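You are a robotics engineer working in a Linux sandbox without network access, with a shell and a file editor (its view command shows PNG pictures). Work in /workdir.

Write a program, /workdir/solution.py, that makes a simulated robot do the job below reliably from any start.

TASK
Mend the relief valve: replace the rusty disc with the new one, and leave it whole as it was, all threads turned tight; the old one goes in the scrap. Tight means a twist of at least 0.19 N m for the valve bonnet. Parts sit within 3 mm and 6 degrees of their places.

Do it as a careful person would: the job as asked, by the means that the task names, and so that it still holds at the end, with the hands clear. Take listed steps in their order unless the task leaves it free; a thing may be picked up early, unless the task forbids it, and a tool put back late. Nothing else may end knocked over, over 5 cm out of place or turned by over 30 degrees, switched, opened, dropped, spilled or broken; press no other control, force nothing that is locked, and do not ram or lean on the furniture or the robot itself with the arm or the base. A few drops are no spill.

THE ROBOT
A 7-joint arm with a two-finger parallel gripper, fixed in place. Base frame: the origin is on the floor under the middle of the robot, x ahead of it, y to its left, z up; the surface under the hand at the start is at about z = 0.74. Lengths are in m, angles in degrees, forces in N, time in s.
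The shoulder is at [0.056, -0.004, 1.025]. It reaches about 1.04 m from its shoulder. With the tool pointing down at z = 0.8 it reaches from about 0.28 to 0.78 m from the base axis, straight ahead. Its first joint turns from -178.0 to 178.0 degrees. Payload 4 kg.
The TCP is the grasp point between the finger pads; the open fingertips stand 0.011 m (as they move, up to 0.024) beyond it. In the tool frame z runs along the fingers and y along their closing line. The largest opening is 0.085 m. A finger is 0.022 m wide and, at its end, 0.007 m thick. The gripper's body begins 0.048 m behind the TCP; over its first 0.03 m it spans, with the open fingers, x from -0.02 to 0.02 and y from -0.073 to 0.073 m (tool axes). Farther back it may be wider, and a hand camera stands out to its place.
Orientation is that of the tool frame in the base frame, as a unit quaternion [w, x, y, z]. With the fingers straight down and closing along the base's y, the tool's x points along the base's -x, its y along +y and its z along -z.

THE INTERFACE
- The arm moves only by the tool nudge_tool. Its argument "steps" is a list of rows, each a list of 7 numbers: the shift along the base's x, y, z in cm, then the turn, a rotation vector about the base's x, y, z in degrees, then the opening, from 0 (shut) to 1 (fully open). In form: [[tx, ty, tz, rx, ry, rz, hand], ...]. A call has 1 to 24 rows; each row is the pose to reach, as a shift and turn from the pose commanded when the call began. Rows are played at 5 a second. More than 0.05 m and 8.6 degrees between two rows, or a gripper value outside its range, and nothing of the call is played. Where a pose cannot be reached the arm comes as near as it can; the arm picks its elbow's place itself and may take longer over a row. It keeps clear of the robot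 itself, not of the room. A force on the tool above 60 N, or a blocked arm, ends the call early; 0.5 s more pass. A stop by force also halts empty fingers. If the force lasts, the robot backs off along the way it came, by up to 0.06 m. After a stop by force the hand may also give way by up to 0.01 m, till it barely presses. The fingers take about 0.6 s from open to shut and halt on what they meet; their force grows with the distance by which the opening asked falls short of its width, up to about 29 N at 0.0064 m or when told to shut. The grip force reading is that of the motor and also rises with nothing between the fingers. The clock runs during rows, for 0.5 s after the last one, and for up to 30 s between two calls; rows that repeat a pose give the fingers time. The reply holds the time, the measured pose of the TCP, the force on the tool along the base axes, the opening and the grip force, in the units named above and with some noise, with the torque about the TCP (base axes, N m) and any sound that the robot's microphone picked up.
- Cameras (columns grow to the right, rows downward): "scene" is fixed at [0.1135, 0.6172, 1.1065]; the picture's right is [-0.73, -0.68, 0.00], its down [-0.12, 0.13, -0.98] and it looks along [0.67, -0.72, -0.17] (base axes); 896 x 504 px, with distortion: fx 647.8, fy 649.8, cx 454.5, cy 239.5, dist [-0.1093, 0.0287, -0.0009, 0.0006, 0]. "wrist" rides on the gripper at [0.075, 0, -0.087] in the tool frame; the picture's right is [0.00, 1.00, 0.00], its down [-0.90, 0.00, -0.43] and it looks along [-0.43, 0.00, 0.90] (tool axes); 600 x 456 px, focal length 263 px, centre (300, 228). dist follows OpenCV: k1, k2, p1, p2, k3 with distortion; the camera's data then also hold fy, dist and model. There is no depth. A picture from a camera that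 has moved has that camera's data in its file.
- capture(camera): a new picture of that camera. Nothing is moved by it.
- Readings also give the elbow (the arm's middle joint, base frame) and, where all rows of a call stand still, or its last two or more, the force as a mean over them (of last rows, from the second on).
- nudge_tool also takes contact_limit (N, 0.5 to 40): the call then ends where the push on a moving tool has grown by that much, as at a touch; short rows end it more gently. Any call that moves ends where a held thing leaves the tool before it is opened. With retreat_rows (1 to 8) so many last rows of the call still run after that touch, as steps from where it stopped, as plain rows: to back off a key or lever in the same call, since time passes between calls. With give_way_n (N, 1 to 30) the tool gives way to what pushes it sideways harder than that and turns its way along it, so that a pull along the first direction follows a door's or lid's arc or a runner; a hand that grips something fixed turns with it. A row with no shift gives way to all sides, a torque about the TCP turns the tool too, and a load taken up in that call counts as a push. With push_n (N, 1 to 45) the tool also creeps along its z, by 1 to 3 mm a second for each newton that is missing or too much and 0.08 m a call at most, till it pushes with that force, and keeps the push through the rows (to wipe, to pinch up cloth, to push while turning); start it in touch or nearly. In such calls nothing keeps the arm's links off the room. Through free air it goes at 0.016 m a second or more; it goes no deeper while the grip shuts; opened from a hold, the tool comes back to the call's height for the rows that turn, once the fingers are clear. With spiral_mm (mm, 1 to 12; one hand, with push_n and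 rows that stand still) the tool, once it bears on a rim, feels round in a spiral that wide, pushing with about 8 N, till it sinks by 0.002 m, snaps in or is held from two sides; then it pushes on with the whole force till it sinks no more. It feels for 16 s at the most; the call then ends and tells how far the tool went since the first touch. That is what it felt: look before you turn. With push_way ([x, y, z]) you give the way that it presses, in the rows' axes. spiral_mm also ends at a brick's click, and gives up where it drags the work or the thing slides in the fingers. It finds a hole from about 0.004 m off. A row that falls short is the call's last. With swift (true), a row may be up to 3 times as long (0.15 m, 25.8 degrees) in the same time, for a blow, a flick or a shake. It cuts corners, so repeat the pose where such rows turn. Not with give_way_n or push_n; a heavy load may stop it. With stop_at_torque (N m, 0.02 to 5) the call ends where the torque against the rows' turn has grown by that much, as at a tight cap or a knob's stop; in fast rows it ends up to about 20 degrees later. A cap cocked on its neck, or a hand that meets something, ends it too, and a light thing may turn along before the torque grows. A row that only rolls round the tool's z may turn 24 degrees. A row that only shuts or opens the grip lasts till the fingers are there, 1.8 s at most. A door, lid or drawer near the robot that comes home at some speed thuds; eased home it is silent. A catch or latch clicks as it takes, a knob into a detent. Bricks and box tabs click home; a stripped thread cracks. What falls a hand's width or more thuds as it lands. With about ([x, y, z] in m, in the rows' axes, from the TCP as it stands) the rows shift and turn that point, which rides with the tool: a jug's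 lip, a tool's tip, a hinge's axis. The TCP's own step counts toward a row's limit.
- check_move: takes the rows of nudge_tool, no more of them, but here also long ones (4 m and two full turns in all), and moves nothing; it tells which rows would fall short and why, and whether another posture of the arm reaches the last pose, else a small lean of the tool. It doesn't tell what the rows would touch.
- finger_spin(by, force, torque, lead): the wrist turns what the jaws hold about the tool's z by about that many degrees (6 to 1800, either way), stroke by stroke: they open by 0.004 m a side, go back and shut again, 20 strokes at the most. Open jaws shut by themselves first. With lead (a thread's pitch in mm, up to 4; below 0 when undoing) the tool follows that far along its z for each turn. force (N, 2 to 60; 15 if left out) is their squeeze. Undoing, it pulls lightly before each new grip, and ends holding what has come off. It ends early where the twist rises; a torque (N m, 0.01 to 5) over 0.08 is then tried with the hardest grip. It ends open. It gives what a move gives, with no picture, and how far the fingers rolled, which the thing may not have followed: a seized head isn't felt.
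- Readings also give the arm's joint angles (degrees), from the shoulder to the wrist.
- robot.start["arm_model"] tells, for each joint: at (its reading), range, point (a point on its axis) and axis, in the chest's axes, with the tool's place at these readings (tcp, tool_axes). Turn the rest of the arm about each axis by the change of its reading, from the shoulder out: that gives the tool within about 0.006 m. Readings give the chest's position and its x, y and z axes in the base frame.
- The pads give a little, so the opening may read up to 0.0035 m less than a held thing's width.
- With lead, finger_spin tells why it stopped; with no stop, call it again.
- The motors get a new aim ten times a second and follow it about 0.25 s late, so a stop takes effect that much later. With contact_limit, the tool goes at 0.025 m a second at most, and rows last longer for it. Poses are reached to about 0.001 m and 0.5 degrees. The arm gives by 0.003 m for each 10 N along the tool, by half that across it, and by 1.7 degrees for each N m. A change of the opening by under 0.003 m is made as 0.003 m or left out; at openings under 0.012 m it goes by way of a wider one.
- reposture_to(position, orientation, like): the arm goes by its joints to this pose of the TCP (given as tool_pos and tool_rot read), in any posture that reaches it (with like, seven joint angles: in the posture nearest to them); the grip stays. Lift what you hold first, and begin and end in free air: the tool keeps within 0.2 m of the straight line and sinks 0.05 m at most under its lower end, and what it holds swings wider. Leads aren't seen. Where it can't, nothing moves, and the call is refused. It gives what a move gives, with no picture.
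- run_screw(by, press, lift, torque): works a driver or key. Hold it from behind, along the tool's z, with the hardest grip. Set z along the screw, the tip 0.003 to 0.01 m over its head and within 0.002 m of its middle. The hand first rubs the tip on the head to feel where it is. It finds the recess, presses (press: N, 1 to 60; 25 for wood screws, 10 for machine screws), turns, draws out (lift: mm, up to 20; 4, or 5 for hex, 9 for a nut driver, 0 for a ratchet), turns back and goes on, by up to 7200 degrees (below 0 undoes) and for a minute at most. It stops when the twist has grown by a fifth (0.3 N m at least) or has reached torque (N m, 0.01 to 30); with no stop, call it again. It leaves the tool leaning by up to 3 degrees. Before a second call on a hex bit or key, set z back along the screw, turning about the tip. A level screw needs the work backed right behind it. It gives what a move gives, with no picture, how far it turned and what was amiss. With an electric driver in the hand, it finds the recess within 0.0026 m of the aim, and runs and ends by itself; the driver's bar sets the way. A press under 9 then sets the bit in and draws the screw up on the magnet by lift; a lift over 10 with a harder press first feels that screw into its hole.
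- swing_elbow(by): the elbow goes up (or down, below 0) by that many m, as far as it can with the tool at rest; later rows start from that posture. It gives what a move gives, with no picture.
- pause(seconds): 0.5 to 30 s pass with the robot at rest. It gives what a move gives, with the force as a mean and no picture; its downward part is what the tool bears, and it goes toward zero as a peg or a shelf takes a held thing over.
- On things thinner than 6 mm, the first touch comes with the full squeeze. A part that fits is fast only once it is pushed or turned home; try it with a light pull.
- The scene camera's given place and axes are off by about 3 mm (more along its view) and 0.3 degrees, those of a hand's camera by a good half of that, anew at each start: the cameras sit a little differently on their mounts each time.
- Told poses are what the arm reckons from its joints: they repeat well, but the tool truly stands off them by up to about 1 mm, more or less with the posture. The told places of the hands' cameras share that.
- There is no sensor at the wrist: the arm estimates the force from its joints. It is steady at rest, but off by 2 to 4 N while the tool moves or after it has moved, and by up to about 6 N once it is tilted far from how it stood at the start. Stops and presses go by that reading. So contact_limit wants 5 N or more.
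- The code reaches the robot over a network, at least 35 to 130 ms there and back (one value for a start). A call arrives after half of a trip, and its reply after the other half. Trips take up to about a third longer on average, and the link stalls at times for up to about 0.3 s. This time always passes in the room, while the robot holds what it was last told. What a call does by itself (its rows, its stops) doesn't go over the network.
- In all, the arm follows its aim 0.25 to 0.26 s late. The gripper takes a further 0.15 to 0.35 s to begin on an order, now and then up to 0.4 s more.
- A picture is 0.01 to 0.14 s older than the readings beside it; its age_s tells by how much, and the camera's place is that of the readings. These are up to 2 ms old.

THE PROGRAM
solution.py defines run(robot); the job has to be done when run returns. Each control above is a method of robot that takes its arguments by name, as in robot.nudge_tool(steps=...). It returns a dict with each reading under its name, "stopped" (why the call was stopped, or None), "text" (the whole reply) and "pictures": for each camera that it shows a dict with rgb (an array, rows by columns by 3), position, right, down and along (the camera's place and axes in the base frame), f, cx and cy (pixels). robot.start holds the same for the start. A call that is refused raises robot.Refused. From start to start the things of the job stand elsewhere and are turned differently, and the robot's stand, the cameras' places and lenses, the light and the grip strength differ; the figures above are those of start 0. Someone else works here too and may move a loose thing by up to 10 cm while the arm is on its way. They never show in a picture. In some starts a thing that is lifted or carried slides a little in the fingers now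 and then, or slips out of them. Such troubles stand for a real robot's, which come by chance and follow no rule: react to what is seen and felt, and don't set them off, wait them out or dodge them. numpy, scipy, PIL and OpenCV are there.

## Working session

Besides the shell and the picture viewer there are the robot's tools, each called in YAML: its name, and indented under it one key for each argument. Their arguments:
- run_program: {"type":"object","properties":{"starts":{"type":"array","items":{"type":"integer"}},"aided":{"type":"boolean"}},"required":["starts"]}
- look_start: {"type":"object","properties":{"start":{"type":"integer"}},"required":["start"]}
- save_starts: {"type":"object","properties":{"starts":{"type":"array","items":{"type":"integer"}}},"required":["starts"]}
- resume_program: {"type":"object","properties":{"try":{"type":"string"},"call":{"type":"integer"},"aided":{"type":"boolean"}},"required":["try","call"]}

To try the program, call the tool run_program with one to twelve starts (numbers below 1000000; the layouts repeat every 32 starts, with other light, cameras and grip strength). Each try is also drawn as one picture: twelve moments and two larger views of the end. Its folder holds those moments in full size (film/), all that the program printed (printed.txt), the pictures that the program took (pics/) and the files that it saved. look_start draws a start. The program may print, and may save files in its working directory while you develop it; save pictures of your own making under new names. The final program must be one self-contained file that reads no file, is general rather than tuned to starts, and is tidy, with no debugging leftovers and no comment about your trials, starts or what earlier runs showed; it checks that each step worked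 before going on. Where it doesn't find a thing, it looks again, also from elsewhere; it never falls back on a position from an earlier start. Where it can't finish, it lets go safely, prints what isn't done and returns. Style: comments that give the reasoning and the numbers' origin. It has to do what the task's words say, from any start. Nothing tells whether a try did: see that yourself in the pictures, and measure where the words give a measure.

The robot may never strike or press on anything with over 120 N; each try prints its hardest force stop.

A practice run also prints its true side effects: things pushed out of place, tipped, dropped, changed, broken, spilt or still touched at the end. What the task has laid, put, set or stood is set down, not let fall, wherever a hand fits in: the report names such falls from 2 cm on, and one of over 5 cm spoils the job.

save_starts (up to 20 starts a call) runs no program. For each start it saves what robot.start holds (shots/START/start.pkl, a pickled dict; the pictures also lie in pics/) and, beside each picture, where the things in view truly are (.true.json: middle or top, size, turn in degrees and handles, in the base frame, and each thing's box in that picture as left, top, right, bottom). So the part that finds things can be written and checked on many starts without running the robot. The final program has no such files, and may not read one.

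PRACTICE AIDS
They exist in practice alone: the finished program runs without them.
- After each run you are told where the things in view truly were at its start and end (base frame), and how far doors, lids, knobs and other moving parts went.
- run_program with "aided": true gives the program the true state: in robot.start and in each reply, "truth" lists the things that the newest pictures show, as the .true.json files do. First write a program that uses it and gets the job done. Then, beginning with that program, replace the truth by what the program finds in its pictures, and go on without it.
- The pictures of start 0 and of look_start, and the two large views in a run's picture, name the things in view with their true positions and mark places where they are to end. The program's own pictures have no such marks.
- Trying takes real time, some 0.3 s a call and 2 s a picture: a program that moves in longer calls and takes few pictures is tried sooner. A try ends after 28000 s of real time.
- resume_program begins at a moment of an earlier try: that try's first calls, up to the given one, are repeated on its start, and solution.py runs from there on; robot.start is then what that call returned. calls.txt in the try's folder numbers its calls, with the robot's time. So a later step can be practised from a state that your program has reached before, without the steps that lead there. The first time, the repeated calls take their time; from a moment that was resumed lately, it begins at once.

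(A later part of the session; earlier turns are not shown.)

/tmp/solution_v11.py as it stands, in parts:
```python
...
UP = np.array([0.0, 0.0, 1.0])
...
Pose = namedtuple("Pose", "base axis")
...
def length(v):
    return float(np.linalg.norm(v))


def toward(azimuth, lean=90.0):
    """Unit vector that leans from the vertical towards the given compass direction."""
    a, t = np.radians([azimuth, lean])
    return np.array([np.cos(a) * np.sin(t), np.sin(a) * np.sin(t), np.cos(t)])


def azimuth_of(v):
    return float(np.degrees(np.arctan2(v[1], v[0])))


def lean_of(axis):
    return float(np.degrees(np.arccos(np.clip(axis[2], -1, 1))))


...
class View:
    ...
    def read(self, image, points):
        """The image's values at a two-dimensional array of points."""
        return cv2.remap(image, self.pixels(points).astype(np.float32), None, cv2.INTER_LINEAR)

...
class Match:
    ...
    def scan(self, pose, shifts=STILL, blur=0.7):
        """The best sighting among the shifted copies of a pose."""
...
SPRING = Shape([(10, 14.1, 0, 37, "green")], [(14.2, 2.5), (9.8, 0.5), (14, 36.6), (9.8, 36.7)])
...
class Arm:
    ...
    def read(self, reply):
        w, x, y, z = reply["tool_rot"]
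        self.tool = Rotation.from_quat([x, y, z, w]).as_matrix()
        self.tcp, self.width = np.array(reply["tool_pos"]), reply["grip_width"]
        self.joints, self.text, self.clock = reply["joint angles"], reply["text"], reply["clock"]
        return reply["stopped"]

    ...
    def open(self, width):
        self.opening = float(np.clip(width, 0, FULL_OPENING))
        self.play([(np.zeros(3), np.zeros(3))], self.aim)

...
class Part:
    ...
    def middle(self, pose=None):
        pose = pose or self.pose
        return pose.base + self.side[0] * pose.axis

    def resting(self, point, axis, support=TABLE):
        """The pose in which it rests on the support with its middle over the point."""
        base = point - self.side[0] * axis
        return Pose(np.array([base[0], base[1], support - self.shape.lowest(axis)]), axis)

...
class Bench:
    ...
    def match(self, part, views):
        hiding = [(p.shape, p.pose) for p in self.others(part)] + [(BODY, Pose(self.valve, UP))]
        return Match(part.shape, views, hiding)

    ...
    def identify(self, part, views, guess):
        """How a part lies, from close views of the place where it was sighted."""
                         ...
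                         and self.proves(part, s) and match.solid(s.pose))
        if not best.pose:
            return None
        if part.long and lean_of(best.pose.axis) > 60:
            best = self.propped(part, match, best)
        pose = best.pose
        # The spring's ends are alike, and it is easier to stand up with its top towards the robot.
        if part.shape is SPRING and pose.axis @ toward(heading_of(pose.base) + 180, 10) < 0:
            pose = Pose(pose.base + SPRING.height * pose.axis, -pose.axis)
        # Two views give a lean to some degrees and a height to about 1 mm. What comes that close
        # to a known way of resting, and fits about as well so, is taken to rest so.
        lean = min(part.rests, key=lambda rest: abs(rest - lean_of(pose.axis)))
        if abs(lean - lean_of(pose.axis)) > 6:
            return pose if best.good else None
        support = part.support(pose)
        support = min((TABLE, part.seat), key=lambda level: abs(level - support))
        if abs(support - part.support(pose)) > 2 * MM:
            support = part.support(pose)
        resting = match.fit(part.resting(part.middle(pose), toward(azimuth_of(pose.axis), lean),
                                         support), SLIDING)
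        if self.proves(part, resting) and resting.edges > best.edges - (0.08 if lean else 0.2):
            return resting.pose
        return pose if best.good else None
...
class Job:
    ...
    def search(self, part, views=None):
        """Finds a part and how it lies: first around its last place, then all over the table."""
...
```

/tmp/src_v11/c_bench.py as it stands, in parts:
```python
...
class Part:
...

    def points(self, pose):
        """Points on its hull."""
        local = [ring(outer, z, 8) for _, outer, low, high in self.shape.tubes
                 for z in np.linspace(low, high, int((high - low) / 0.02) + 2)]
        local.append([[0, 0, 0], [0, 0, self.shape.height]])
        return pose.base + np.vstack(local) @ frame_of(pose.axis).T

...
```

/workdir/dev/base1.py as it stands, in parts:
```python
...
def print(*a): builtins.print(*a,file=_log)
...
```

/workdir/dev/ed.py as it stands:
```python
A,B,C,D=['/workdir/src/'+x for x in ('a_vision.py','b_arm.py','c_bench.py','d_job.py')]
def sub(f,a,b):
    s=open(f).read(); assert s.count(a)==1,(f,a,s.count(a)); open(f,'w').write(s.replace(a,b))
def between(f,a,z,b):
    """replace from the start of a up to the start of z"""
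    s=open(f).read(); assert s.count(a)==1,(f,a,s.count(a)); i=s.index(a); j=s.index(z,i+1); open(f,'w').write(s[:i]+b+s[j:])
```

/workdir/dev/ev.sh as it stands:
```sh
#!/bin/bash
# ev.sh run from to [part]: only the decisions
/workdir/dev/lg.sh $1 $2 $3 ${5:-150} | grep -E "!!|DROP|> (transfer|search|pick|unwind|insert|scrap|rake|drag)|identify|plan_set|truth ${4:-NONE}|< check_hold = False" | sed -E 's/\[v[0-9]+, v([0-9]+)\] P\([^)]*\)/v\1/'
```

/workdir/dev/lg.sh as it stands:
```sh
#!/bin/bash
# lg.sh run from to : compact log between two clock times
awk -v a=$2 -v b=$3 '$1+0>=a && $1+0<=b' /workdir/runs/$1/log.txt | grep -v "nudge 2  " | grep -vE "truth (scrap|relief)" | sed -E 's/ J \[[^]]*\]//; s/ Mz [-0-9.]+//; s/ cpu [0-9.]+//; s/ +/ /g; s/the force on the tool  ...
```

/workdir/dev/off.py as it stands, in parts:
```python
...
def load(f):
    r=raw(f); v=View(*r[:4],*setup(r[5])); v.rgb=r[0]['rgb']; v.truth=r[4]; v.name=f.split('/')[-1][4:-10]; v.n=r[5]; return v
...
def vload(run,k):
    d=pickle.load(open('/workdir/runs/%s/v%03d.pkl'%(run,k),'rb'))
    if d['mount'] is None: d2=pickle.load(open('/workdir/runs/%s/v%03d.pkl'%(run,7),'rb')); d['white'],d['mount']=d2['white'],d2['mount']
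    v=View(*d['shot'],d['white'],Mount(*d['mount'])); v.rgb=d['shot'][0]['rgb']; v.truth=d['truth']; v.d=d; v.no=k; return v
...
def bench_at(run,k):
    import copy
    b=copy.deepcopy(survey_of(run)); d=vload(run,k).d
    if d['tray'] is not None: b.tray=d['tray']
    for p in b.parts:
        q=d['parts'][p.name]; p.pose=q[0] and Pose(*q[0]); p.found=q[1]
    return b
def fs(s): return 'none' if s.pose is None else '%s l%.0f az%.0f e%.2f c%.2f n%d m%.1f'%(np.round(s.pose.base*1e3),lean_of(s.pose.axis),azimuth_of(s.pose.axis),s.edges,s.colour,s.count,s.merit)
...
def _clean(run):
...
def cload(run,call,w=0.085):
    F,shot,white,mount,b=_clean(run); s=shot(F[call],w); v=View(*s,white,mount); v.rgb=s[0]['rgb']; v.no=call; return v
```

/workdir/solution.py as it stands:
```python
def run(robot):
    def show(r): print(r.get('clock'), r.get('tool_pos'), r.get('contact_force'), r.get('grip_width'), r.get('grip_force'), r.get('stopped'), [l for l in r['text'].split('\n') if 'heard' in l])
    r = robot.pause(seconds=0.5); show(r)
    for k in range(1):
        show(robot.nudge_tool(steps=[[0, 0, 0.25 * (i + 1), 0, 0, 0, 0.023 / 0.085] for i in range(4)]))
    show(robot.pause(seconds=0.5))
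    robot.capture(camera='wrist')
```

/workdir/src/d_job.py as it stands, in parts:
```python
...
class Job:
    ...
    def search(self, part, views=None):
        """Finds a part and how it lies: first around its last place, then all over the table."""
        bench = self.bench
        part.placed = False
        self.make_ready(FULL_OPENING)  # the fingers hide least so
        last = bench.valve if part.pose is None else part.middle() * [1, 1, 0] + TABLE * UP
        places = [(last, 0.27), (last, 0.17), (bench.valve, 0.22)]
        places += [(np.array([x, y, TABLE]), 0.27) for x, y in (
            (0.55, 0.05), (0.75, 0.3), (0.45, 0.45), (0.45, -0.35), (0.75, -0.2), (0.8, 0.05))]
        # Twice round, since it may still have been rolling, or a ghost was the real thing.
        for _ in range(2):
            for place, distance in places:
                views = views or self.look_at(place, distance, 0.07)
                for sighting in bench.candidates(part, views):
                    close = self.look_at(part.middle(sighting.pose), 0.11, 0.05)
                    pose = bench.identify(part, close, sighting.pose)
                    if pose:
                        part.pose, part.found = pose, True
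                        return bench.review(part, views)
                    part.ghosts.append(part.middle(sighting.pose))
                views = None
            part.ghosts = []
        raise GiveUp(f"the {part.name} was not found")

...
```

```bash
cd /workdir && cp /tmp/solution_v11.py solution.py && cat > /tmp/e.py <<'EOF'
exec(open('/workdir/dev/ed.py').read())
sub(C, '''            pose = Pose(pose.base + SPRING.height * pose.axis, -pose.axis)
''', '''            pose = Pose(pose.base + SPRING.height * pose.axis, -pose.axis)
        # When a plate is on its edge, its shadow can pass for its boss. But one that was stood
        # so, and has hardly rolled since, still faces the same way.
        if (part.steel and abs(pose.axis[2]) < 0.3 and pose.axis @ part.pose.axis < -0.5
                and length(part.middle(pose) - part.middle()) < 0.06):
            pose = Pose(pose.base + 2 * part.shape.belly * pose.axis, -pose.axis)
''')
EOF
python3 /tmp/e.py && cat > /tmp/t52.py <<'EOF'
exec(open('/workdir/dev/off.py').read())
run='031_start141'; b=_clean(run)[4]; part=b.stack[3]
for pair in ((487,492),(587,592)):
    vs=[cload(run,k) for k in pair]
    mid=(vs[0].tcp+vs[1].tcp)/2; guess=part.resting(mid,UP)
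    part.pose=part.resting(mid,toward(-118))
    pose=b.identify(part,vs,guess); print(fs(b.match(part,vs).scan(pose)))
# all logged on-edge identifications that followed a put on edge
for f in sorted(glob.glob('/workdir/runs/0[23]*/log.txt')):
    run=f.split('/')[-2]
    if not os.path.exists(f'/workdir/runs/{run}/v012.pkl') or run[:3] in ('024','025','027','029'): continue
    for l in open(f):
        m=re.search(r'< identify (\w+ spring plate) \[v(\d+), v(\d+)\] P\(\[(.*?)\] lean (\S+) az (\S+)\) = P\(\[(.*?)\] lean (\S+) az (\S+)\)',l)
        if not m or abs(float(m.group(8))-90)>15: continue
        ks=int(m.group(2)),int(m.group(3)); b=bench_at(run,ks[1]); part=[p for p in b.parts if p.name==m.group(1)][0]
        vs=[vload(run,k) for k in ks]; guess=Pose(np.array(m.group(4).split(),float),toward(float(m.group(6)),float(m.group(5))))
        pose=b.identify(part,vs,guess)
        print(run,ks[1],part.name[:5],'before l%.0f az%.0f'%(lean_of(part.pose.axis),azimuth_of(part.pose.axis)),'logged az',m.group(9),'now',pose and fs(b.match(part,vs).scan(pose)), pose and 'moved %.0f'%(1e3*length(part.middle(pose)-part.middle())),flush=True)
EOF
python3 /tmp/t52.py
```

```text
[486.  98. 753.] l90 az-120 e0.38 c1.00 n197 m2.5
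[484.  99. 754.] l88 az-121 e0.29 c1.00 n208 m1.4
020_start58 31 upper before l90 az-49 logged az -50 now [476. 370. 756.] l90 az-50 e0.36 c1.00 n178 m2.1 moved 3
020_start58 47 upper before l90 az-52 logged az -52 now [493. 347. 756.] l90 az-52 e0.37 c1.00 n178 m2.3 moved 1
020_start58 182 upper before l90 az170 logged az -13 now [518. 310. 754.] l87 az168 e0.26 c1.00 n216 m0.8 moved 3
020_start58 198 upper before l100 az-29 logged az -40 now [551. 382. 756.] l90 az-40 e0.36 c1.00 n178 m2.1 moved 118
021_start50 279 lower before l0 az-46 logged az -96 now [638. 195. 766.] l90 az-96 e0.35 c0.94 n174 m1.8 moved 140
021_start50 288 lower before l92 az-109 logged az -107 now [655. 293. 756.] l90 az-107 e0.40 c1.00 n175 m2.7 moved 4
021_start50 294 lower before l90 az-109 logged az -107 now [655. 294. 756.] l90 az-107 e0.40 c1.00 n176 m2.7 moved 8
021_start50 303 lower before l90 az-109 logged az -110 now [652. 295. 756.] l90 az-110 e0.42 c1.00 n173 m2.9 moved 1
021_start50 312 lower before l90 az-109 logged az -108 now [653. 295. 756.] l90 az-108 e0.43 c1.00 n178 m3.1 moved 1
021_start50 321 lower before l90 az-109 logged az -110 now [653. 295. 756.] l90 az-110 e0.42 c1.00 n174 m2.9 moved 1
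021_start50 330 lower before l90 az-108 logged az -109 now [652. 295. 756.] l90 az-109 e0.40 c1.00 n174 m2.7 moved 0
021_start50 339 lower before l90 az-109 logged az -110 now [653. 295. 756.] l90 az-110 e0.39 c1.00 n174 m2.5 moved 0
021_start50 348 lower before l90 az-109 logged az -107 now [653. 295. 756.] l90 az-110 e0.40 c1.00 n173 m2.7 moved 0
021_start50 357 lower before l90 az-109 logged az -107 now [652. 295. 756.] l90 az-109 e0.40 c1.00 n175 m2.7 moved 0
022_start56 31 upper before l89 az36 logged az 39 now [602. -92. 756.] l90 az35 e0.37 c1.00 n176 m2.2 moved 4
022_start56 141 lower before l89 az-68 logged az -69 now [634. 238. 756.] l90 az-69 e0.35 c1.00 n182 m2.1 moved 6
022_start59 31 upper before l90 az-72 logged az -71 now [697. 222. 756.] l90 az-71 e0.33 c1.00 n176 m1.7 moved 10
022_start59 40 upper before l90 az107 logged az 107 now [673. 182. 756.] l90 az107 e0.35 c1.00 n174 m1.9 moved 0
022_start62 90 lower before l90 az-91 logged az -91 now [559.  -4. 756.] l90 az-91 e0.34 c1.00 n177 m1.9 moved 1
022_start62 97 lower before l90 az-91 logged az 130 now [558.   3. 756.] l90 az-50 e0.29 c1.00 n200 m1.3 moved 12
022_start62 120 lower before l90 az-91 logged az -91 now [563.  -4. 756.] l90 az-91 e0.35 c1.00 n178 m2.0 moved 3
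023_start56 132 lower before l90 az-36 logged az 143 now [535.  84. 756.] l90 az-36 e0.31 c1.00 n204 m1.5 moved 1
023_start56 142 lower before l90 az-126 logged az -123 now [541.  81. 756.] l90 az-123 e0.34 c1.00 n177 m1.8 moved 4
023_start56 168 lower before l90 az93 logged az -86 now [442.  14. 756.] l90 az93 e0.32 c1.00 n181 m1.6 moved 2
023_start56 192 lower before l90 az93 logged az 93 now [447.  15. 756.] l90 az93 e0.35 c1.00 n180 m2.1 moved 7
026_start71 34 lower before l0 az94 logged az 67 now [594.  -5. 755.] l82 az67 e0.37 c0.93 n204 m2.3 moved 150
026_start71 47 lower before l90 az-12 logged az 168 now [545. -99. 756.] l90 az-11 e0.35 c1.00 n205 m2.2 moved 0
026_start71 57 lower before l90 az168 logged az 168 now [ 553. -101.  756.] l90 az168 e0.40 c1.00 n170 m2.6 moved 2
028_start100 86 upper before l91 az-86 logged az -85 now [601.  50. 756.] l90 az-85 e0.29 c1.00 n179 m1.2 moved 8
```

```bash
cd /workdir && cp /tmp/src_v11/c_bench.py src/c_bench.py && cat > /tmp/e.py <<'EOF'
exec(open('/workdir/dev/ed.py').read())
sub(C, '''    def points(self, pose):
''', '''    def found_at(self, pose):
        """Notes where it is. When a plate is on its edge, its shadow can pass for its boss; but
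        one that was stood so, and has hardly rolled since, still faces the same way."""
        if (self.steel and abs(pose.axis[2]) < 0.3 and pose.axis @ self.pose.axis < -0.5
                and length(self.middle(pose) - self.middle()) < 0.06):
            pose = Pose(pose.base + 2 * self.shape.belly * pose.axis, -pose.axis)
        self.pose, self.found = pose, True

    def points(self, pose):
''')
sub(D, "                        part.pose, part.found = pose, True\n", "                        part.found_at(pose)\n")
EOF
python3 /tmp/e.py && cat > /tmp/cfg.py <<'EOF'
SEED, MAXDROPS, RATE, RAKE, PATIENCE, ENDS = 11, 4, {'': 0.0, 'upper spring plate': 0.45, 'lower spring plate': 0.45}, False, 2400, False
EOF
dev/build.sh dev/harness.py dev/drops.py /tmp/cfg.py; rm -rf /tmp/src_v12; cp -r src /tmp/src_v12
```

```text
2206 solution.py
```

run_program:
  starts: [141,56,62,71,58,25,76,77]
  aided: true

```text
start 141: the program ran to its end; ended at 1091 s after 847 calls; force stops 0; side effects: none; picture: runs/033_start141/film.png
truly, at the start (base frame, m): new disc middle [0.592, 0.185, 0.792], turned -29.0 degrees; valve bonnet middle [0.68, 0.1, 0.858], turned -90.0 degrees; scrap top [0.69, -0.21, 0.744], turned -90.0 degrees
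truly, at the end (base frame, m): valve bonnet middle [0.68, 0.1, 0.858], turned 20.0 degrees; rusty disc middle [0.69, -0.21, 0.796], turned -117.0 degrees; scrap top [0.69, -0.21, 0.744], turned -90.0 degrees; relief valve leaflet middle [0.921, 0.162, 0.873], turned -78.0 degrees; scrap tray middle [0.69, -0.21, 0.755], turned -90.0 degrees
Trouble after 180 s: DROP upper spring plate.
Trouble after 283 s: DROP upper spring plate.
Trouble after 457 s: DROP lower spring plate.
Trouble after 511 s: DROP lower spring plate.
Trouble after 757 s: stopped in row 9: the held thing left the tool; the commanded pose is now the measured one.
The valve has its new disc and is tight; the rusty disc is in the scrap.
t=1091 views=156 180 DROP upper spring plate; 283 DROP upper spring plate; 457 DROP lower spring plate; 511 DROP lower spring plate; 757 SLIP 9;

start 56: the program ran to its end; ended at 774 s after 575 calls; force stops 0; side effects: none; picture: runs/033_start56/film.png
truly, at the start (base frame, m): new disc middle [0.723, 0.154, 0.792], turned -104.0 degrees; valve bonnet middle [0.68, 0.05, 0.858], turned -90.0 degrees; scrap top [0.69, -0.26, 0.744], turned -90.0 degrees
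truly, at the end (base frame, m): valve bonnet middle [0.68, 0.05, 0.858], turned -69.0 degrees; rusty disc middle [0.691, -0.259, 0.796], turned -117.0 degrees; scrap top [0.69, -0.26, 0.744], turned -90.0 degrees; relief valve leaflet middle [0.916, 0.183, 0.873], turned -81.0 degrees; scrap tray middle [0.69, -0.26, 0.755], turned -90.0 degrees
Trouble after 225 s: DROP lower spring plate.
Trouble after 262 s: DROP lower spring plate.
Trouble after 305 s: DROP lower spring plate.
Trouble after 500 s: DROP lower spring plate.
The valve has its new disc and is tight; the rusty disc is in the scrap.
t=774 views=108 225 DROP lower spring plate; 262 DROP lower spring plate; 305 DROP lower spring plate; 500 DROP lower spring plate

start 62: the program ran to its end; ended at 947 s after 705 calls; force stops 0; side effects: none; picture: runs/033_start62/film.png
truly, at the start (base frame, m): new disc middle [0.533, 0.077, 0.792], turned -125.0 degrees; valve bonnet middle [0.68, 0.15, 0.858], turned -90.0 degrees; scrap top [0.69, -0.16, 0.744], turned -90.0 degrees; scrap tray middle [0.69, -0.16, 0.755], turned -90.0 degrees
truly, at the end (base frame, m): valve bonnet middle [0.68, 0.15, 0.858], turned 29.0 degrees; rusty disc middle [0.691, -0.16, 0.796], turned -118.0 degrees; scrap top [0.69, -0.16, 0.744], turned -90.0 degrees; relief valve leaflet middle [0.888, 0.181, 0.873], turned -87.0 degrees; scrap tray middle [0.69, -0.16, 0.755], turned -90.0 degrees
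Trouble after 173 s: DROP upper spring plate.
Trouble after 574 s: DROP lower spring plate.
Trouble after 618 s: DROP lower spring plate.
Trouble after 663 s: DROP lower spring plate.
The valve has its new disc and is tight; the rusty disc is in the scrap.
t=947 views=130 173 DROP upper spring plate; 574 DROP lower spring plate; 618 DROP lower spring plate; 663 DROP lower spring plate

start 71: the program ran to its end; ended at 765 s after 560 calls; force stops 0; side effects: none; picture: runs/033_start71/film.png
truly, at the start (base frame, m): new disc middle [0.609, 0.027, 0.792], turned 169.0 degrees; valve bonnet middle [0.68, 0.1, 0.858], turned -90.0 degrees; scrap top [0.69, -0.21, 0.744], turned -90.0 degrees
truly, at the end (base frame, m): valve bonnet middle [0.68, 0.1, 0.858], turned -79.0 degrees; rusty disc middle [0.69, -0.21, 0.796], turned -116.0 degrees; scrap top [0.69, -0.21, 0.744], turned -90.0 degrees; relief valve leaflet middle [0.903, 0.173, 0.873], turned -69.0 degrees; scrap tray middle [0.69, -0.21, 0.755], turned -90.0 degrees
Trouble after 162 s: DROP upper spring plate.
Trouble after 240 s: DROP lower spring plate.
Trouble after 284 s: DROP lower spring plate.
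Trouble after 568 s: DROP upper spring plate.
The valve has its new disc and is tight; the rusty disc is in the scrap.
t=765 views=103 162 DROP upper spring plate; 240 DROP lower spring plate; 284 DROP lower spring plate; 568 DROP upper spring plate

start 58: the program ran to its end; ended at 825 s after 587 calls; force stops 0; side effects: none; picture: runs/033_start58/film.png
truly, at the start (base frame, m): new disc middle [0.569, 0.036, 0.792], turned 67.0 degrees; valve bonnet middle [0.68, 0.2, 0.858], turned -90.0 degrees; scrap top [0.69, -0.11, 0.744], turned -90.0 degrees
truly, at the end (base frame, m): valve bonnet middle [0.68, 0.2, 0.858], turned 29.0 degrees; rusty disc middle [0.691, -0.11, 0.796], turned -118.0 degrees; scrap top [0.69, -0.11, 0.744], turned -90.0 degrees; relief valve leaflet middle [0.988, 0.163, 0.873], turned -90.0 degrees; scrap tray middle [0.69, -0.11, 0.755], turned -90.0 degrees
Trouble after 175 s: DROP upper spring plate.
Trouble after 250 s: DROP lower spring plate.
Trouble after 288 s: DROP lower spring plate.
Trouble after 521 s: DROP lower spring plate.
The valve has its new disc and is tight; the rusty disc is in the scrap.
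t=825 views=108 175 DROP upper spring plate; 250 DROP lower spring plate; 288 DROP lower spring plate; 521 DROP lower spring plate

start 25: the program ran to its end; ended at 851 s after 650 calls; force stops 0; side effects: none; picture: runs/033_start25/film.png
truly, at the start (base frame, m): new disc middle [0.629, -0.087, 0.792], turned 163.0 degrees; valve bonnet middle [0.68, 0.05, 0.858], turned -90.0 degrees; scrap top [0.69, -0.26, 0.744], turned -90.0 degrees; scrap tray middle [0.69, -0.26, 0.755], turned -90.0 degrees
truly, at the end (base frame, m): valve bonnet middle [0.68, 0.05, 0.858], turned -84.0 degrees; rusty disc middle [0.69, -0.261, 0.796], turned -116.0 degrees; scrap top [0.69, -0.26, 0.744], turned -90.0 degrees; relief valve leaflet middle [0.987, -0.078, 0.873], turned -86.0 degrees; scrap tray middle [0.69, -0.26, 0.755], turned -90.0 degrees
Trouble after 155 s: stopped in row 2: the held thing left the tool; the commanded pose is now the measured one.
Trouble after 193 s: DROP upper spring plate.
Trouble after 447 s: DROP lower spring plate.
Trouble after 567 s: DROP upper spring plate.
Trouble after 610 s: DROP upper spring plate.
The valve has its new disc and is tight; the rusty disc is in the scrap.
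t=851 views=121 155 SLIP 2; ; 193 DROP upper spring plate; 447 DROP lower spring plate; 567 DROP upper spring plate; 610 DROP upper spring plate

start 76: the program ran to its end; ended at 945 s after 682 calls; force stops 0; side effects: none; picture: runs/033_start76/film.png
truly, at the start (base frame, m): new disc middle [0.618, 0.008, 0.792], turned 86.0 degrees; valve bonnet middle [0.68, 0.15, 0.858], turned -90.0 degrees; scrap top [0.69, -0.16, 0.744], turned -90.0 degrees
truly, at the end (base frame, m): valve bonnet middle [0.68, 0.15, 0.858], turned -77.0 degrees; rusty disc middle [0.687, -0.159, 0.796], turned -124.0 degrees; scrap top [0.69, -0.16, 0.744], turned -90.0 degrees; relief valve leaflet middle [0.966, 0.194, 0.873], turned -91.0 degrees; scrap tray middle [0.69, -0.16, 0.755], turned -90.0 degrees
Trouble after 232 s: stopped in row 1: the held thing left the tool; the commanded pose is now the measured one.
Trouble after 274 s: DROP lower spring plate.
Trouble after 516 s: DROP lower spring plate.
Trouble after 560 s: DROP lower spring plate.
Trouble after 604 s: DROP lower spring plate.
Trouble after 764 s: stopped in row 5: the held thing left the tool; the commanded pose is now the measured one.
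The valve has its new disc and is tight; the rusty disc is in the scrap.
t=945 views=128 232 SLIP 1; ; 274 DROP lower spring plate; 516 DROP lower spring plate; 560 DROP lower spring plate; 604 DROP lower spring plate; 764 SLIP 5;

start 77: the program ran to its end; ended at 917 s after 695 calls; force stops 0; side effects: none; picture: runs/033_start77/film.png
truly, at the start (base frame, m): new disc middle [0.592, 0.185, 0.792], turned -29.0 degrees; valve bonnet middle [0.68, 0.1, 0.858], turned -90.0 degrees; scrap top [0.69, -0.21, 0.744], turned -90.0 degrees
truly, at the end (base frame, m): valve bonnet middle [0.68, 0.1, 0.858], turned -72.0 degrees; rusty disc middle [0.69, -0.21, 0.795], turned -117.0 degrees; scrap top [0.69, -0.21, 0.744], turned -90.0 degrees; relief valve leaflet middle [0.921, 0.162, 0.873], turned -78.0 degrees; scrap tray middle [0.69, -0.21, 0.755], turned -90.0 degrees
Trouble after 221 s: DROP lower spring plate.
Trouble after 445 s: DROP lower spring plate.
Trouble after 568 s: DROP upper spring plate.
Trouble after 616 s: DROP upper spring plate.
The valve has its new disc and is tight; the rusty disc is in the scrap.
t=917 views=129 221 DROP lower spring plate; 445 DROP lower spring plate; 568 DROP upper spring plate; 616 DROP upper spring plate
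```

```bash
cd /workdir; for r in runs/033_*; do n=$(basename $r); dev/ev.sh $n 0 3000 | grep -E "identify.*plate.*lean (8[0-9]|9[0-9]|180)" | sed "s/^/$n/" | cut -c1-130; done; python3 - <<'EOF'
import glob,pickle,re
import numpy as np
for r in sorted(glob.glob('/workdir/runs/033_*')):
    L=open(r+'/log.txt').read().split('\n')
    i=max(k for k,l in enumerate(L) if '> transfer bonnet valve' in l)
    j=max(k for k,l in enumerate(L[:i]) if '> sits_at upper' in l)
    k=int(re.search(r'view (\d+)',next(l for l in L[j:] if ' view ' in l)).group(1))
    t=pickle.load(open('%s/v%03d.pkl'%(r,k),'rb'))['truth']
    print(r[-8:],[(x['name'][:9],x['centre'],x.get('tilt')) for x in t if x['name'] in('new disc','spindle guide','spring plate','valve spring')])
EOF
```

```text
033_start141 201.4 < identify upper spring plate v22 = P([0.5161 0.1503 0.754 ] lean 180.0 az -68)
033_start141 259.3 < identify upper spring plate v31 = P([0.4986 0.1107 0.7558] lean 90.0 az -77)
033_start141 307.6 < identify upper spring plate v38 = P([0.4821 0.1689 0.754 ] lean 180.0 az -176)
033_start141 363.5 < identify upper spring plate v47 = P([0.459 0.1491 0.7558] lean 90.0 az 69)
033_start141 476.3 < identify lower spring plate v67 = P([0.676 0.2113 0.754 ] lean 180.0 az 140)
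033_start77 587.5 < identify upper spring plate v91 = P([0.488 0.149 0.754] lean 180.0 az 139)
033_start77 639.1 < identify upper spring plate v99 = P([0.444 0.0636 0.754 ] lean 180.0 az 77)
033_start77 695.5 < identify upper spring plate v108 = P([0.4547 0.0539 0.7544] lean 92.0 az 58)
start141 [('new disc', [0.68, 0.1, 0.835], 0), ('spindle g', [0.68, 0.099, 0.813], 0), ('spring pl', [0.68, 0.1, 0.835], 0), ('valve spr', [0.68, 0.1, 0.856], 180), ('spring pl', [0.68, 0.1, 0.877], 180)]
_start25 [('new disc', [0.68, 0.05, 0.835], 0), ('spindle g', [0.68, 0.05, 0.813], 0), ('spring pl', [0.68, 0.05, 0.835], 0), ('valve spr', [0.68, 0.05, 0.856], 0), ('spring pl', [0.68, 0.049, 0.877], 180)]
_start56 [('new disc', [0.68, 0.05, 0.835], 0), ('spindle g', [0.68, 0.05, 0.813], 0), ('spring pl', [0.679, 0.049, 0.835], 0), ('valve spr', [0.68, 0.049, 0.856], 0), ('spring pl', [0.68, 0.05, 0.877], 180)]
_start58 [('new disc', [0.68, 0.2, 0.835], 0), ('spindle g', [0.68, 0.199, 0.813], 0), ('spring pl', [0.679, 0.2, 0.835], 0), ('valve spr', [0.679, 0.2, 0.856], 0), ('spring pl', [0.68, 0.2, 0.877], 180)]
_start62 [('new disc', [0.68, 0.15, 0.835], 0), ('spindle g', [0.68, 0.15, 0.813], 0), ('spring pl', [0.679, 0.15, 0.835], 0), ('valve spr', [0.68, 0.149, 0.856], 0), ('spring pl', [0.68, 0.15, 0.877], 180)]
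_start71 [('new disc', [0.68, 0.1, 0.835], 0), ('spindle g', [0.68, 0.1, 0.813], 0), ('spring pl', [0.68, 0.1, 0.835], 0), ('valve spr', [0.68, 0.1, 0.856], 0), ('spring pl', [0.68, 0.1, 0.877], 180)]
_start76 [('new disc', [0.68, 0.149, 0.835], 0), ('spindle g', [0.68, 0.15, 0.813], 0), ('spring pl', [0.679, 0.149, 0.835], 0), ('valve spr', [0.68, 0.15, 0.856], 0), ('spring pl', [0.68, 0.15, 0.877], 180)]
_start77 [('new disc', [0.68, 0.1, 0.835], 0), ('spindle g', [0.68, 0.1, 0.813], 0), ('spring pl', [0.68, 0.1, 0.835], 0), ('valve spr', [0.68, 0.099, 0.856], 0), ('spring pl', [0.68, 0.1, 0.877], 180)]
```

```bash
cd /workdir && cat dev/build.sh && dev/build.sh && wc -l solution.py && python3 -m py_compile solution.py && awk 'length>100' solution.py | wc -l && grep -n "open(\|truth\|imwrite\|pickle\|save" solution.py; diff /tmp/solution_v11.py solution.py
```

```text
#!/bin/bash
# build.sh [extra files...] : solution.py = program (+ dev extras)
cd /workdir && cat src/a_vision.py src/b_arm.py src/c_bench.py src/d_job.py "$@" > solution.py && python3 -m py_compile solution.py && wc -l solution.py
2075 solution.py
2075 solution.py
0
729:    def open(self, width):
739:        self.open(width - 9 * MM)
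1433:        self.arm.open(opening)
1665:            arm.open(grip.width + grip.spare)
1738:        self.arm.open(grip.width + grip.spare)
1934:        self.arm.open(grip.width + grip.spare)
1941:        arm.open(grip.width + 0.016)
2013:            arm.open(arm.width + 0.012)
2059:            arm.open(arm.width + 0.016)
808a809,816
>     def found_at(self, pose):
>         """Notes where it is. When a plate is on its edge, its shadow can pass for its boss; but
>         one that was stood so, and has hardly rolled since, still faces the same way."""
>         if (self.steel and abs(pose.axis[2]) < 0.3 and pose.axis @ self.pose.axis < -0.5
>                 and length(self.middle(pose) - self.middle()) < 0.06):
>             pose = Pose(pose.base + 2 * self.shape.belly * pose.axis, -pose.axis)
>         self.pose, self.found = pose, True
> 
1329c1337
<                         part.pose, part.found = pose, True
---
>                         part.found_at(pose)
```

```bash
cd /workdir && sed -n 1,420p solution.py
```

```text
"""Mend the relief valve: swap its rusty disc for the new one.

The valve is a stack on the disc's stem (guide, lower spring plate, spring, upper spring plate)
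under a screwed bonnet. The program unscrews the bonnet, stands each part on a free spot of the
table, puts the rusty disc in the scrap tray, builds the stack up again on the new disc and
screws the bonnet tight.

Everything is found with the wrist camera, by laying the outlines of the parts over its
pictures. Each transfer is a loop of "look where the part is, do the next right thing with it",
so a part that was moved, has slid or has fallen is dealt with by the same code.

Lengths are in m and angles in degrees; tables of dimensions are in mm.
"""
from collections import namedtuple
from contextlib import suppress
from copy import copy
from itertools import islice, product

import cv2
import numpy as np
from scipy import ndimage
from scipy.spatial.transform import Rotation

MM = 0.001
UP = np.array([0.0, 0.0, 1.0])
STILL = np.zeros((1, 3))  # a list of shifts that holds only the zero shift
TABLE = 0.740  # height of the work surface, from the robot's description

# Every part is round, so a point and a direction say all about how it lies.
Pose = namedtuple("Pose", "base axis")


def unit(v):
    return v / np.linalg.norm(v)


def length(v):
    return float(np.linalg.norm(v))


def toward(azimuth, lean=90.0):
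    """Unit vector that leans from the vertical towards the given compass direction."""
    a, t = np.radians([azimuth, lean])
    return np.array([np.cos(a) * np.sin(t), np.sin(a) * np.sin(t), np.cos(t)])


def azimuth_of(v):
    return float(np.degrees(np.arctan2(v[1], v[0])))


def lean_of(axis):
    return float(np.degrees(np.arccos(np.clip(axis[2], -1, 1))))


def wrap(angle):
    return (angle + 180.0) % 360.0 - 180.0


def frame_of(axis):
    """Some rotation matrix whose third column is the axis."""
    side = unit(np.cross(axis, [1, 0, 0] if abs(axis[0]) < 0.9 else [0, 1, 0]))
    return np.column_stack([side, np.cross(axis, side), axis])


def ring(radius, height, count):
    a = np.linspace(0, 2 * np.pi, count, endpoint=False)
    return np.column_stack([radius * np.cos(a), radius * np.sin(a), np.full(count, height)])


def lattice(reach, step):
    """All shifts within +-reach (x, y, z, in mm) in the given steps, in m."""
    ticks = [np.arange(-(r // step), r // step + 0.5) * step * MM for r in reach]
    return np.stack(np.meshgrid(*ticks), -1).reshape(-1, 3)


def fingertip(width):
    """How far the fingertips stand beyond the TCP at an opening.

    The fingers swing on 57 mm links; that gives the stated 11 mm open and 24 mm shut.
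    """
    swing = np.arcsin((width / 2 - 0.006) / 0.057)
    return 0.0243 - 0.057 * (1 - np.cos(swing))


# --------------------------------------------------------------------------------------------
# Pictures
# --------------------------------------------------------------------------------------------

# The wrist camera's nominal place, and its right, down and along axes, in the tool frame.
Mount = namedtuple("Mount", "place axes")
NOMINAL_MOUNT = Mount(np.array([0.075, 0.0, -0.088]),
                      np.array([[0.0, 1.0, 0.0], toward(180, 115.46), toward(180, 25.46)]))

# Hue range, least and most saturation, least and most brightness of each material, after the
# picture has been divided by the colour of the grey table. The ranges lie wide around what
# the materials measure: brass 32-42 deg, paint 136, rust 12-17, tray 2, base plate 216.
COLOURS = {
    "brass": (22, 65, 0.25, 1.0, 0.2, 9.0),
    "green": (100, 170, 0.22, 1.0, 0.1, 9.0),
    "patina": (20, 190, 0.08, 0.6, 0.08, 2.0),
    "rust": (2, 24, 0.3, 1.0, 0.08, 1.6),
    "red": (-20, 10, 0.45, 1.0, 0.2, 9.0),
    "blue": (195, 240, 0.15, 1.0, 0.2, 9.0),
    "steel": (-20, 340, 0.0, 0.2, 0.3, 9.0),
    "white": (-20, 340, 0.0, 0.2, 1.15, 9.0),
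    "dull": (-20, 340, 0.0, 0.2, 0.0, 0.8),
    "table": (-20, 340, 0.0, 0.055, 0.45, 1.5),
    "paper": (20, 80, 0.055, 0.22, 1.05, 9.0),
}


def table_colour(pictures):
    """The colour that most of the pictures show above the fingers, which is the table's."""
    pixels = np.vstack([cv2.blur(p[:260], (5, 5))[::4, ::4].reshape(-1, 3) for p in pictures])
    pixels = pixels + 1.0
    colour = np.median(pixels, axis=0)
    for _ in range(3):
        ratio = pixels / colour
        tint = np.abs(ratio / ratio.mean(1, keepdims=True) - 1).max(1)
        colour = np.median(pixels[tint <= max(0.04, np.quantile(tint, 0.2))], axis=0)
    return colour


class View:
    """One wrist picture with the pose and opening of the hand that took it."""

    def __init__(self, picture, tcp, tool, width, white, mount):
        self.tcp, self.tool, self.width = tcp, tool, width
        self.place(mount)
        self.focal = picture["f"]
        self.centre = np.array([picture["cx"], picture["cy"]]) - 0.5
        self.size = np.array(picture["rgb"].shape[1::-1])
        image = (picture["rgb"] / white).astype(np.float32)
        self.hsv = cv2.cvtColor(cv2.GaussianBlur(image, (0, 0), 1.5), cv2.COLOR_RGB2HSV)
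        self.glare = cv2.blur(picture["rgb"], (3, 3)).min(2) > 235
        # Edges are taken from brightness and two colour differences together, because brass
        # and grey steel can be just as bright as the table.
        r, g, b = image.transpose(2, 0, 1)
        self.take_edges(np.dstack([(r + g + b) / 3, 0.8 * (r - b), g - (r + b) / 2]))
        # An edge counts half when it is 2.5 times as steep as this picture's grain.
        self.faint = 2.5 * float(np.median(np.linalg.norm(self.gx[:260], axis=2))) + 0.008

    def take_edges(self, channels):
        channels = cv2.GaussianBlur(channels, (0, 0), 0.7)
        self.gx = cv2.Sobel(channels, -1, 1, 0, scale=1 / 8)
        self.gy = cv2.Sobel(channels, -1, 0, 1, scale=1 / 8)
        self.maps = {}

    def silhouette(self, name):
        """The same view with no other edges than those around a material. Gaps of up to 15 px
        are closed, which is 5 mm at the fingers."""
        if (name, "silhouette") not in self.maps:
            disk = cv2.getStructuringElement(cv2.MORPH_ELLIPSE, (17, 17))
            mask = cv2.morphologyEx(self.colour(name), cv2.MORPH_CLOSE, disk)
            view = self.maps[name, "silhouette"] = copy(self)
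            view.take_edges(cv2.GaussianBlur(np.dstack([mask] * 3), (0, 0), 1))
            view.maps[name] = mask
        return self.maps[name, "silhouette"]

    def place(self, mount):
        self.eye = self.tcp + self.tool @ mount.place
        self.axes = mount.axes @ self.tool.T

    def pixels(self, points):
        q = (points - self.eye) @ self.axes.T
        return self.centre + self.focal * q[..., :2] / np.maximum(q[..., 2:], MM)

    def sees(self, points):
        """Which points are in the picture and not behind the hand."""
        uv = self.pixels(points)
        # The palm fills the picture from row 392 down.
        seen = (uv > 3).all(1) & (uv < [self.size[0] - 4, 392]).all(1)
        local, eye = (points - self.tcp) @ self.tool, (self.eye - self.tcp) @ self.tool
        # Follow each line of sight through four slices of the 22 mm wide fingers, which
        # thicken from the tip and end in the wide knuckles 30 mm farther back.
        for x in (0.012, 0.004, -0.004, -0.012):
            t = (x - local[:, 0]) / (eye[0] - local[:, 0] + 1e-9)
            cut = local + t[:, None] * (eye - local)
            back = fingertip(self.width) + 0.5 * MM - cut[:, 2]
            out = np.abs(cut[:, 1]) - self.width / 2 + 0.5 * MM
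            thickness = np.where(back > 0.03, 1.0, 0.010 + 0.3 * back)
            seen &= ~((t > 0) & (t < 1) & (back > 0) & (out > 0) & (out < thickness))
        return seen

    def colour(self, name):
        """1 where the picture has the material's colour, else 0."""
        if name not in self.maps:
            h0, h1, s0, s1, v0, v1 = COLOURS[name]
            h, s, v = self.hsv.transpose(2, 0, 1)
            h = np.where(h > 340, h - 360, h)
            mask = (h >= h0) & (h <= h1) & (s >= s0) & (s <= s1) & (v >= v0) & (v <= v1)
            if name in ("brass", "paper"):
                mask |= self.glare
            self.maps[name] = mask.astype(np.float32)
        return self.maps[name]

    def lines(self, blur):
        """Edge directions as (cos 2a, sin 2a), so that a line's two sides count alike."""
        if blur not in self.maps:
            xx, yy, xy = ((a * b).sum(2) for a, b in
                          ((self.gx, self.gx), (self.gy, self.gy), (self.gx, self.gy)))
            power = xx + yy
            crest = power / (cv2.dilate(power, np.ones((3, 3))) + 1e-9)
            field = np.dstack([xx - yy, 2 * xy]) * (crest / (power + self.faint ** 2))[..., None]
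            # Blurring lets a coarse search feel an edge from farther off; the factor makes up
            # for what it takes from the height of a crest about 0.9 px wide.
            self.maps[blur] = cv2.GaussianBlur(field, (0, 0), blur) * np.hypot(1, blur / 0.9)
        return self.maps[blur]

    def read(self, image, points):
        """The image's values at a two-dimensional array of points."""
        return cv2.remap(image, self.pixels(points).astype(np.float32), None, cv2.INTER_LINEAR)

    def normals(self, points, tangents):
        along = self.pixels(points + 0.1 * MM * tangents) - self.pixels(points)
        along /= np.linalg.norm(along, axis=1, keepdims=True) + 1e-12
        return along[:, ::-1] * [1, -1]

    def agreement(self, points, tangents, shifts, blur):
        """For each shift of an outline, the summed agreement of the picture's edges with it."""
        nx, ny = self.normals(points, tangents).T
        twice = np.column_stack([nx * nx - ny * ny, 2 * nx * ny])
        return np.einsum("snk,nk->s", self.read(self.lines(blur), points + shifts[:, None]), twice)

    def misfit(self, points, tangents, reach):
        """Looks across an outline for the nearest edge, up to reach pixels away.

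        Gives for each point the edge's offset in pixels, a weight from 0 to 1, and how the
        offset changes when the point moves.
        """
        normal = self.normals(points, tangents)
        steps = np.arange(-reach - 0.5, reach + 0.51, 0.5)
        slope = 0
        for aside in (-1, 0, 1):
            start = self.pixels(points) + aside * normal[:, ::-1] * [-1, 1]
            at = (start[:, None] + steps[:, None] * normal[:, None]).astype(np.float32)
            slope = (slope + cv2.remap(self.gx, at, None, cv2.INTER_CUBIC) * normal[:, None, :1]
                     + cv2.remap(self.gy, at, None, cv2.INTER_CUBIC) * normal[:, None, 1:])
        slope = np.linalg.norm(slope, axis=2) / 3
        inner = slope[:, 1:-1]
        crest = (inner >= slope[:, :-2]) & (inner > slope[:, 2:])
        nearness = np.exp(-0.5 * (steps[1:-1] / (0.6 * reach)) ** 2)
        row, best = np.arange(len(points)), np.argmax(crest * np.sqrt(inner) * nearness, axis=1)
        a, b, c = (slope[row, best + k] for k in range(3))
        offset = steps[best + 1] + 0.25 * np.clip((a - c) / np.minimum(a - 2 * b + c, -1e-9), -1, 1)
        weight = crest[row, best] * b ** 2 / (b ** 2 + self.faint ** 2)
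        weight = weight / (1 + (offset / (0.45 * reach)) ** 2) ** 2
        q = (points - self.eye) @ self.axes.T
        change = np.column_stack([normal, -(normal * q[:, :2]).sum(1) / q[:, 2]])
        return offset, weight, (change * self.focal / q[:, 2:]) @ self.axes


# Sharp edges of the open hand that the camera always sees, measured on the gripper (tool frame,
# mm, mirrored in y): the pad's far side, its end, and three edges of the palm's plate.
HAND_EDGES = [((-10.62, 42.5, 6.0), (-10.7, 42.5, -24.0), 16),
              ((7.0, 42.5, 10.32), (-6.0, 42.5, 10.39), 8),
              ((8.91, 9.0, -48.0), (8.91, 14.8, -48.0), 8),
              ((8.45, 7.0, -48.0), (5.87, 1.5, -48.0), 8),
              ((8.2, 15.81, -48.0), (5.0, 16.59, -48.0), 3)]


def calibrate(views):
    """Finds how the camera sits on the hand from where it sees the open fingers.

    Its stated place is off by some 2 mm, and a spring plate has only 0.55 mm play on the stem.
    """
    points, tangents = [], []
    for start, end, count in HAND_EDGES:
        for mirror in ([MM, MM, MM], [MM, -MM, MM]):
            points.append(np.linspace(start, end, count) * mirror)
            tangents.append(np.tile(unit(points[-1][-1] - points[-1][0]), (count, 1)))
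    points, tangents = np.vstack(points), np.vstack(tangents)
    spread = np.array([2 * MM] * 3 + [np.radians(0.3)] * 3)  # the stated errors
    shifts = lattice((6, 6, 6), 0.6)
    score = -0.3 * ((shifts / spread[0]) ** 2).sum(1)
    for view in views:
        view.place(NOMINAL_MOUNT)
        score += view.agreement(view.tcp + points @ view.tool.T, tangents @ view.tool.T,
                                -shifts @ view.tool.T, 0.7) / len(views)
    error = np.concatenate([shifts[np.argmax(score)], np.zeros(3)])

    def mount():
        turn = Rotation.from_rotvec(error[3:]).as_matrix()
        return Mount(NOMINAL_MOUNT.place + error[:3], NOMINAL_MOUNT.axes @ turn.T)

    for reach in (3, 2, 1.5):
        normal, pull = np.diag(spread ** -2), -error / spread ** 2
        for view in views:
            view.place(mount())
            offset, weight, change = view.misfit(view.tcp + points @ view.tool.T,
                                                 tangents @ view.tool.T, reach)
            change = change @ view.tool
            change = -np.hstack([change, np.cross(points - mount().place, change)])
            weighted = change.T * weight / 0.5 ** 2 / len(views)  # edges are good to 0.5 px
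            normal, pull = normal + weighted @ change, pull + weighted @ offset
        error += np.linalg.solve(normal, pull)
    for view in views:
        view.place(mount())
    return mount()


# --------------------------------------------------------------------------------------------
# Shapes, and fitting them to pictures
# --------------------------------------------------------------------------------------------

class Shape:
    """A turned part: tubes (inner radius, outer radius, from, to, material) along its axis,
    and the circles (radius, height) that show as edges."""

    def __init__(self, tubes, rims):
        self.tubes = np.array([t[:4] for t in tubes]) * MM
        self.materials = [t[4] for t in tubes]
        self.rims = np.array(rims) * MM
        self.height = self.tubes[:, 3].max()
        self.radius = self.tubes[:, 1].max()
        self.belly = self.tubes[self.tubes[:, 1].argmax(), 2:].mean()  # where it is that wide
        self.main_materials = {t[4] for t in tubes if t[1] * MM > 0.85 * self.radius}

    def lowest(self, axis):
        """Height of the part's lowest point over its base point."""
        ends = self.tubes[:, 2:] * axis[2]
        return float((ends.min(1) - self.tubes[:, 1] * np.hypot(*axis[:2])).min())

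    def contains(self, pose, point):
        x, y, z = (point - pose.base) @ frame_of(pose.axis)
        return any(np.hypot(x, y) < outer and low < z < high for _, outer, low, high in self.tubes)

    def hides(self, pose, points, eye, skin=0.7 * MM):
        """Which points are hidden from the eye. The tubes are shrunk by skin for this, so that
        they don't hide their own edges."""
        frame = frame_of(pose.axis)
        start = (points - pose.base) @ frame
        way = (eye - points) @ frame + 1e-9
        nearest = -(start[:, :2] * way[:, :2]).sum(1) / (way[:, :2] ** 2).sum(1)
        hidden = np.zeros(len(points), bool)
        for inner, outer, low, high in self.tubes:
            ends = (np.array([[low + skin], [high - skin]]) - start[:, 2]) / way[:, 2]
            enter, leave = np.maximum(ends.min(0), 0), np.minimum(ends.max(0), 1)
            at = np.stack([enter, leave, np.clip(nearest, enter, leave)])[..., None]
            radii = np.linalg.norm(start[:, :2] + at * way[:, :2], axis=2)
            hidden |= ((leave > enter) & (radii[2] < outer - skin)
                       & (radii[:2].max(0) > inner + skin * (inner > 0)))
        return hidden

    def outline(self, pose, view):
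        """Points and tangents on the rims and the tubes' sides, 2.5 px apart in the picture."""
        frame = frame_of(pose.axis)
        eye = (view.eye - pose.base) @ frame
        step = 2.5 * length(eye - self.height / 2 * UP) / view.focal
        points = [ring(r, z, int(2 * np.pi * r / step) + 1) for r, z in self.rims]
        tangents = [np.cross(UP, p) / r for p, (r, _) in zip(points, self.rims)]
        off_axis = np.hypot(*eye[:2])
        for _, radius, low, high in self.tubes[self.tubes[:, 1] < off_axis / 1.2]:
            heights = np.arange(low + step / 2, high, step)
            graze = np.degrees(np.arccos(radius / off_axis))
            for side in (graze, -graze):
                points.append(radius * toward(azimuth_of(eye) + side) + heights[:, None] * UP)
                tangents.append(np.tile(UP, (len(heights), 1)))
        points, tangents = np.vstack(points), np.vstack(tangents)
        # Stretches that run along the line of sight look short and are thinned out.
        share = (np.linalg.norm(np.cross(tangents, points - eye), axis=1)
                 / np.linalg.norm(points - eye, axis=1))
        keep = np.diff(np.floor(np.cumsum(share)), prepend=0) > 0
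        return pose.base + points[keep] @ frame.T, tangents[keep] @ frame.T

    def surface(self, pose):
        """Points on the end faces and sides of the tubes, with the material of each."""
        points, materials = [], []
        for (inner, outer, low, high), material in zip(self.tubes, self.materials):
            count = int(np.clip(outer / MM, 4, 12))
            rings = [(0.25 * inner + 0.75 * outer, z) for z in (low, high)]
            rings += [(outer - 0.5 * MM, low + f * (high - low)) for f in (0.3, 0.7)]
            points += [ring(r, z, count) for r, z in rings]
            materials += [material] * 4 * count
        return pose.base + np.vstack(points) @ frame_of(pose.axis).T, np.array(materials)


class Sighting(namedtuple("Sighting", "pose edges colour count")):
    """How well a pose agrees with the pictures: the mean agreement of the edges along count
    outline points (about 0.7 for a part, 0 for clutter) and the share of the right colour."""

    @property
    def merit(self):
        # A longer outline agrees by chance less often.
        return (self.edges - 0.2) * np.sqrt(self.count) * self.colour

    def passes(self, least):
        return self.edges > least and self.colour > 0.45 and self.count >= 30

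    @property
    def good(self):
        return self.passes(0.33)


NOTHING = Sighting(None, 0.0, 0.0, 0)


def by_merit(sightings):
    return sorted((s for s in sightings if s.pose), key=lambda s: -s.merit)


def likeliest(sightings):
    return (by_merit(sightings) or [NOTHING])[0]


# How much play a fit has (see Match.fit). One view can't tell distance well, so a part that
# rests on something known is only let slide on it, and one on the valve's axis only rise.
SLIDING = (3, 3, 0.05, 0.05, 0.05, 5)
RISING = (0.5, 0.5, 3, 0.05, 0.05, 5)
FREE = (4, 4, 4, 8, 8, 8)


class Match:
    """Holds a shape against some views; others are (shape, pose) pairs that may hide it."""

    def __init__(self, shape, views, others=()):
        self.shape, self.views, self.others = shape, views, list(others)

    def visible(self, view, pose, points):
        seen = view.sees(points) & ~self.shape.hides(pose, points, view.eye)
```

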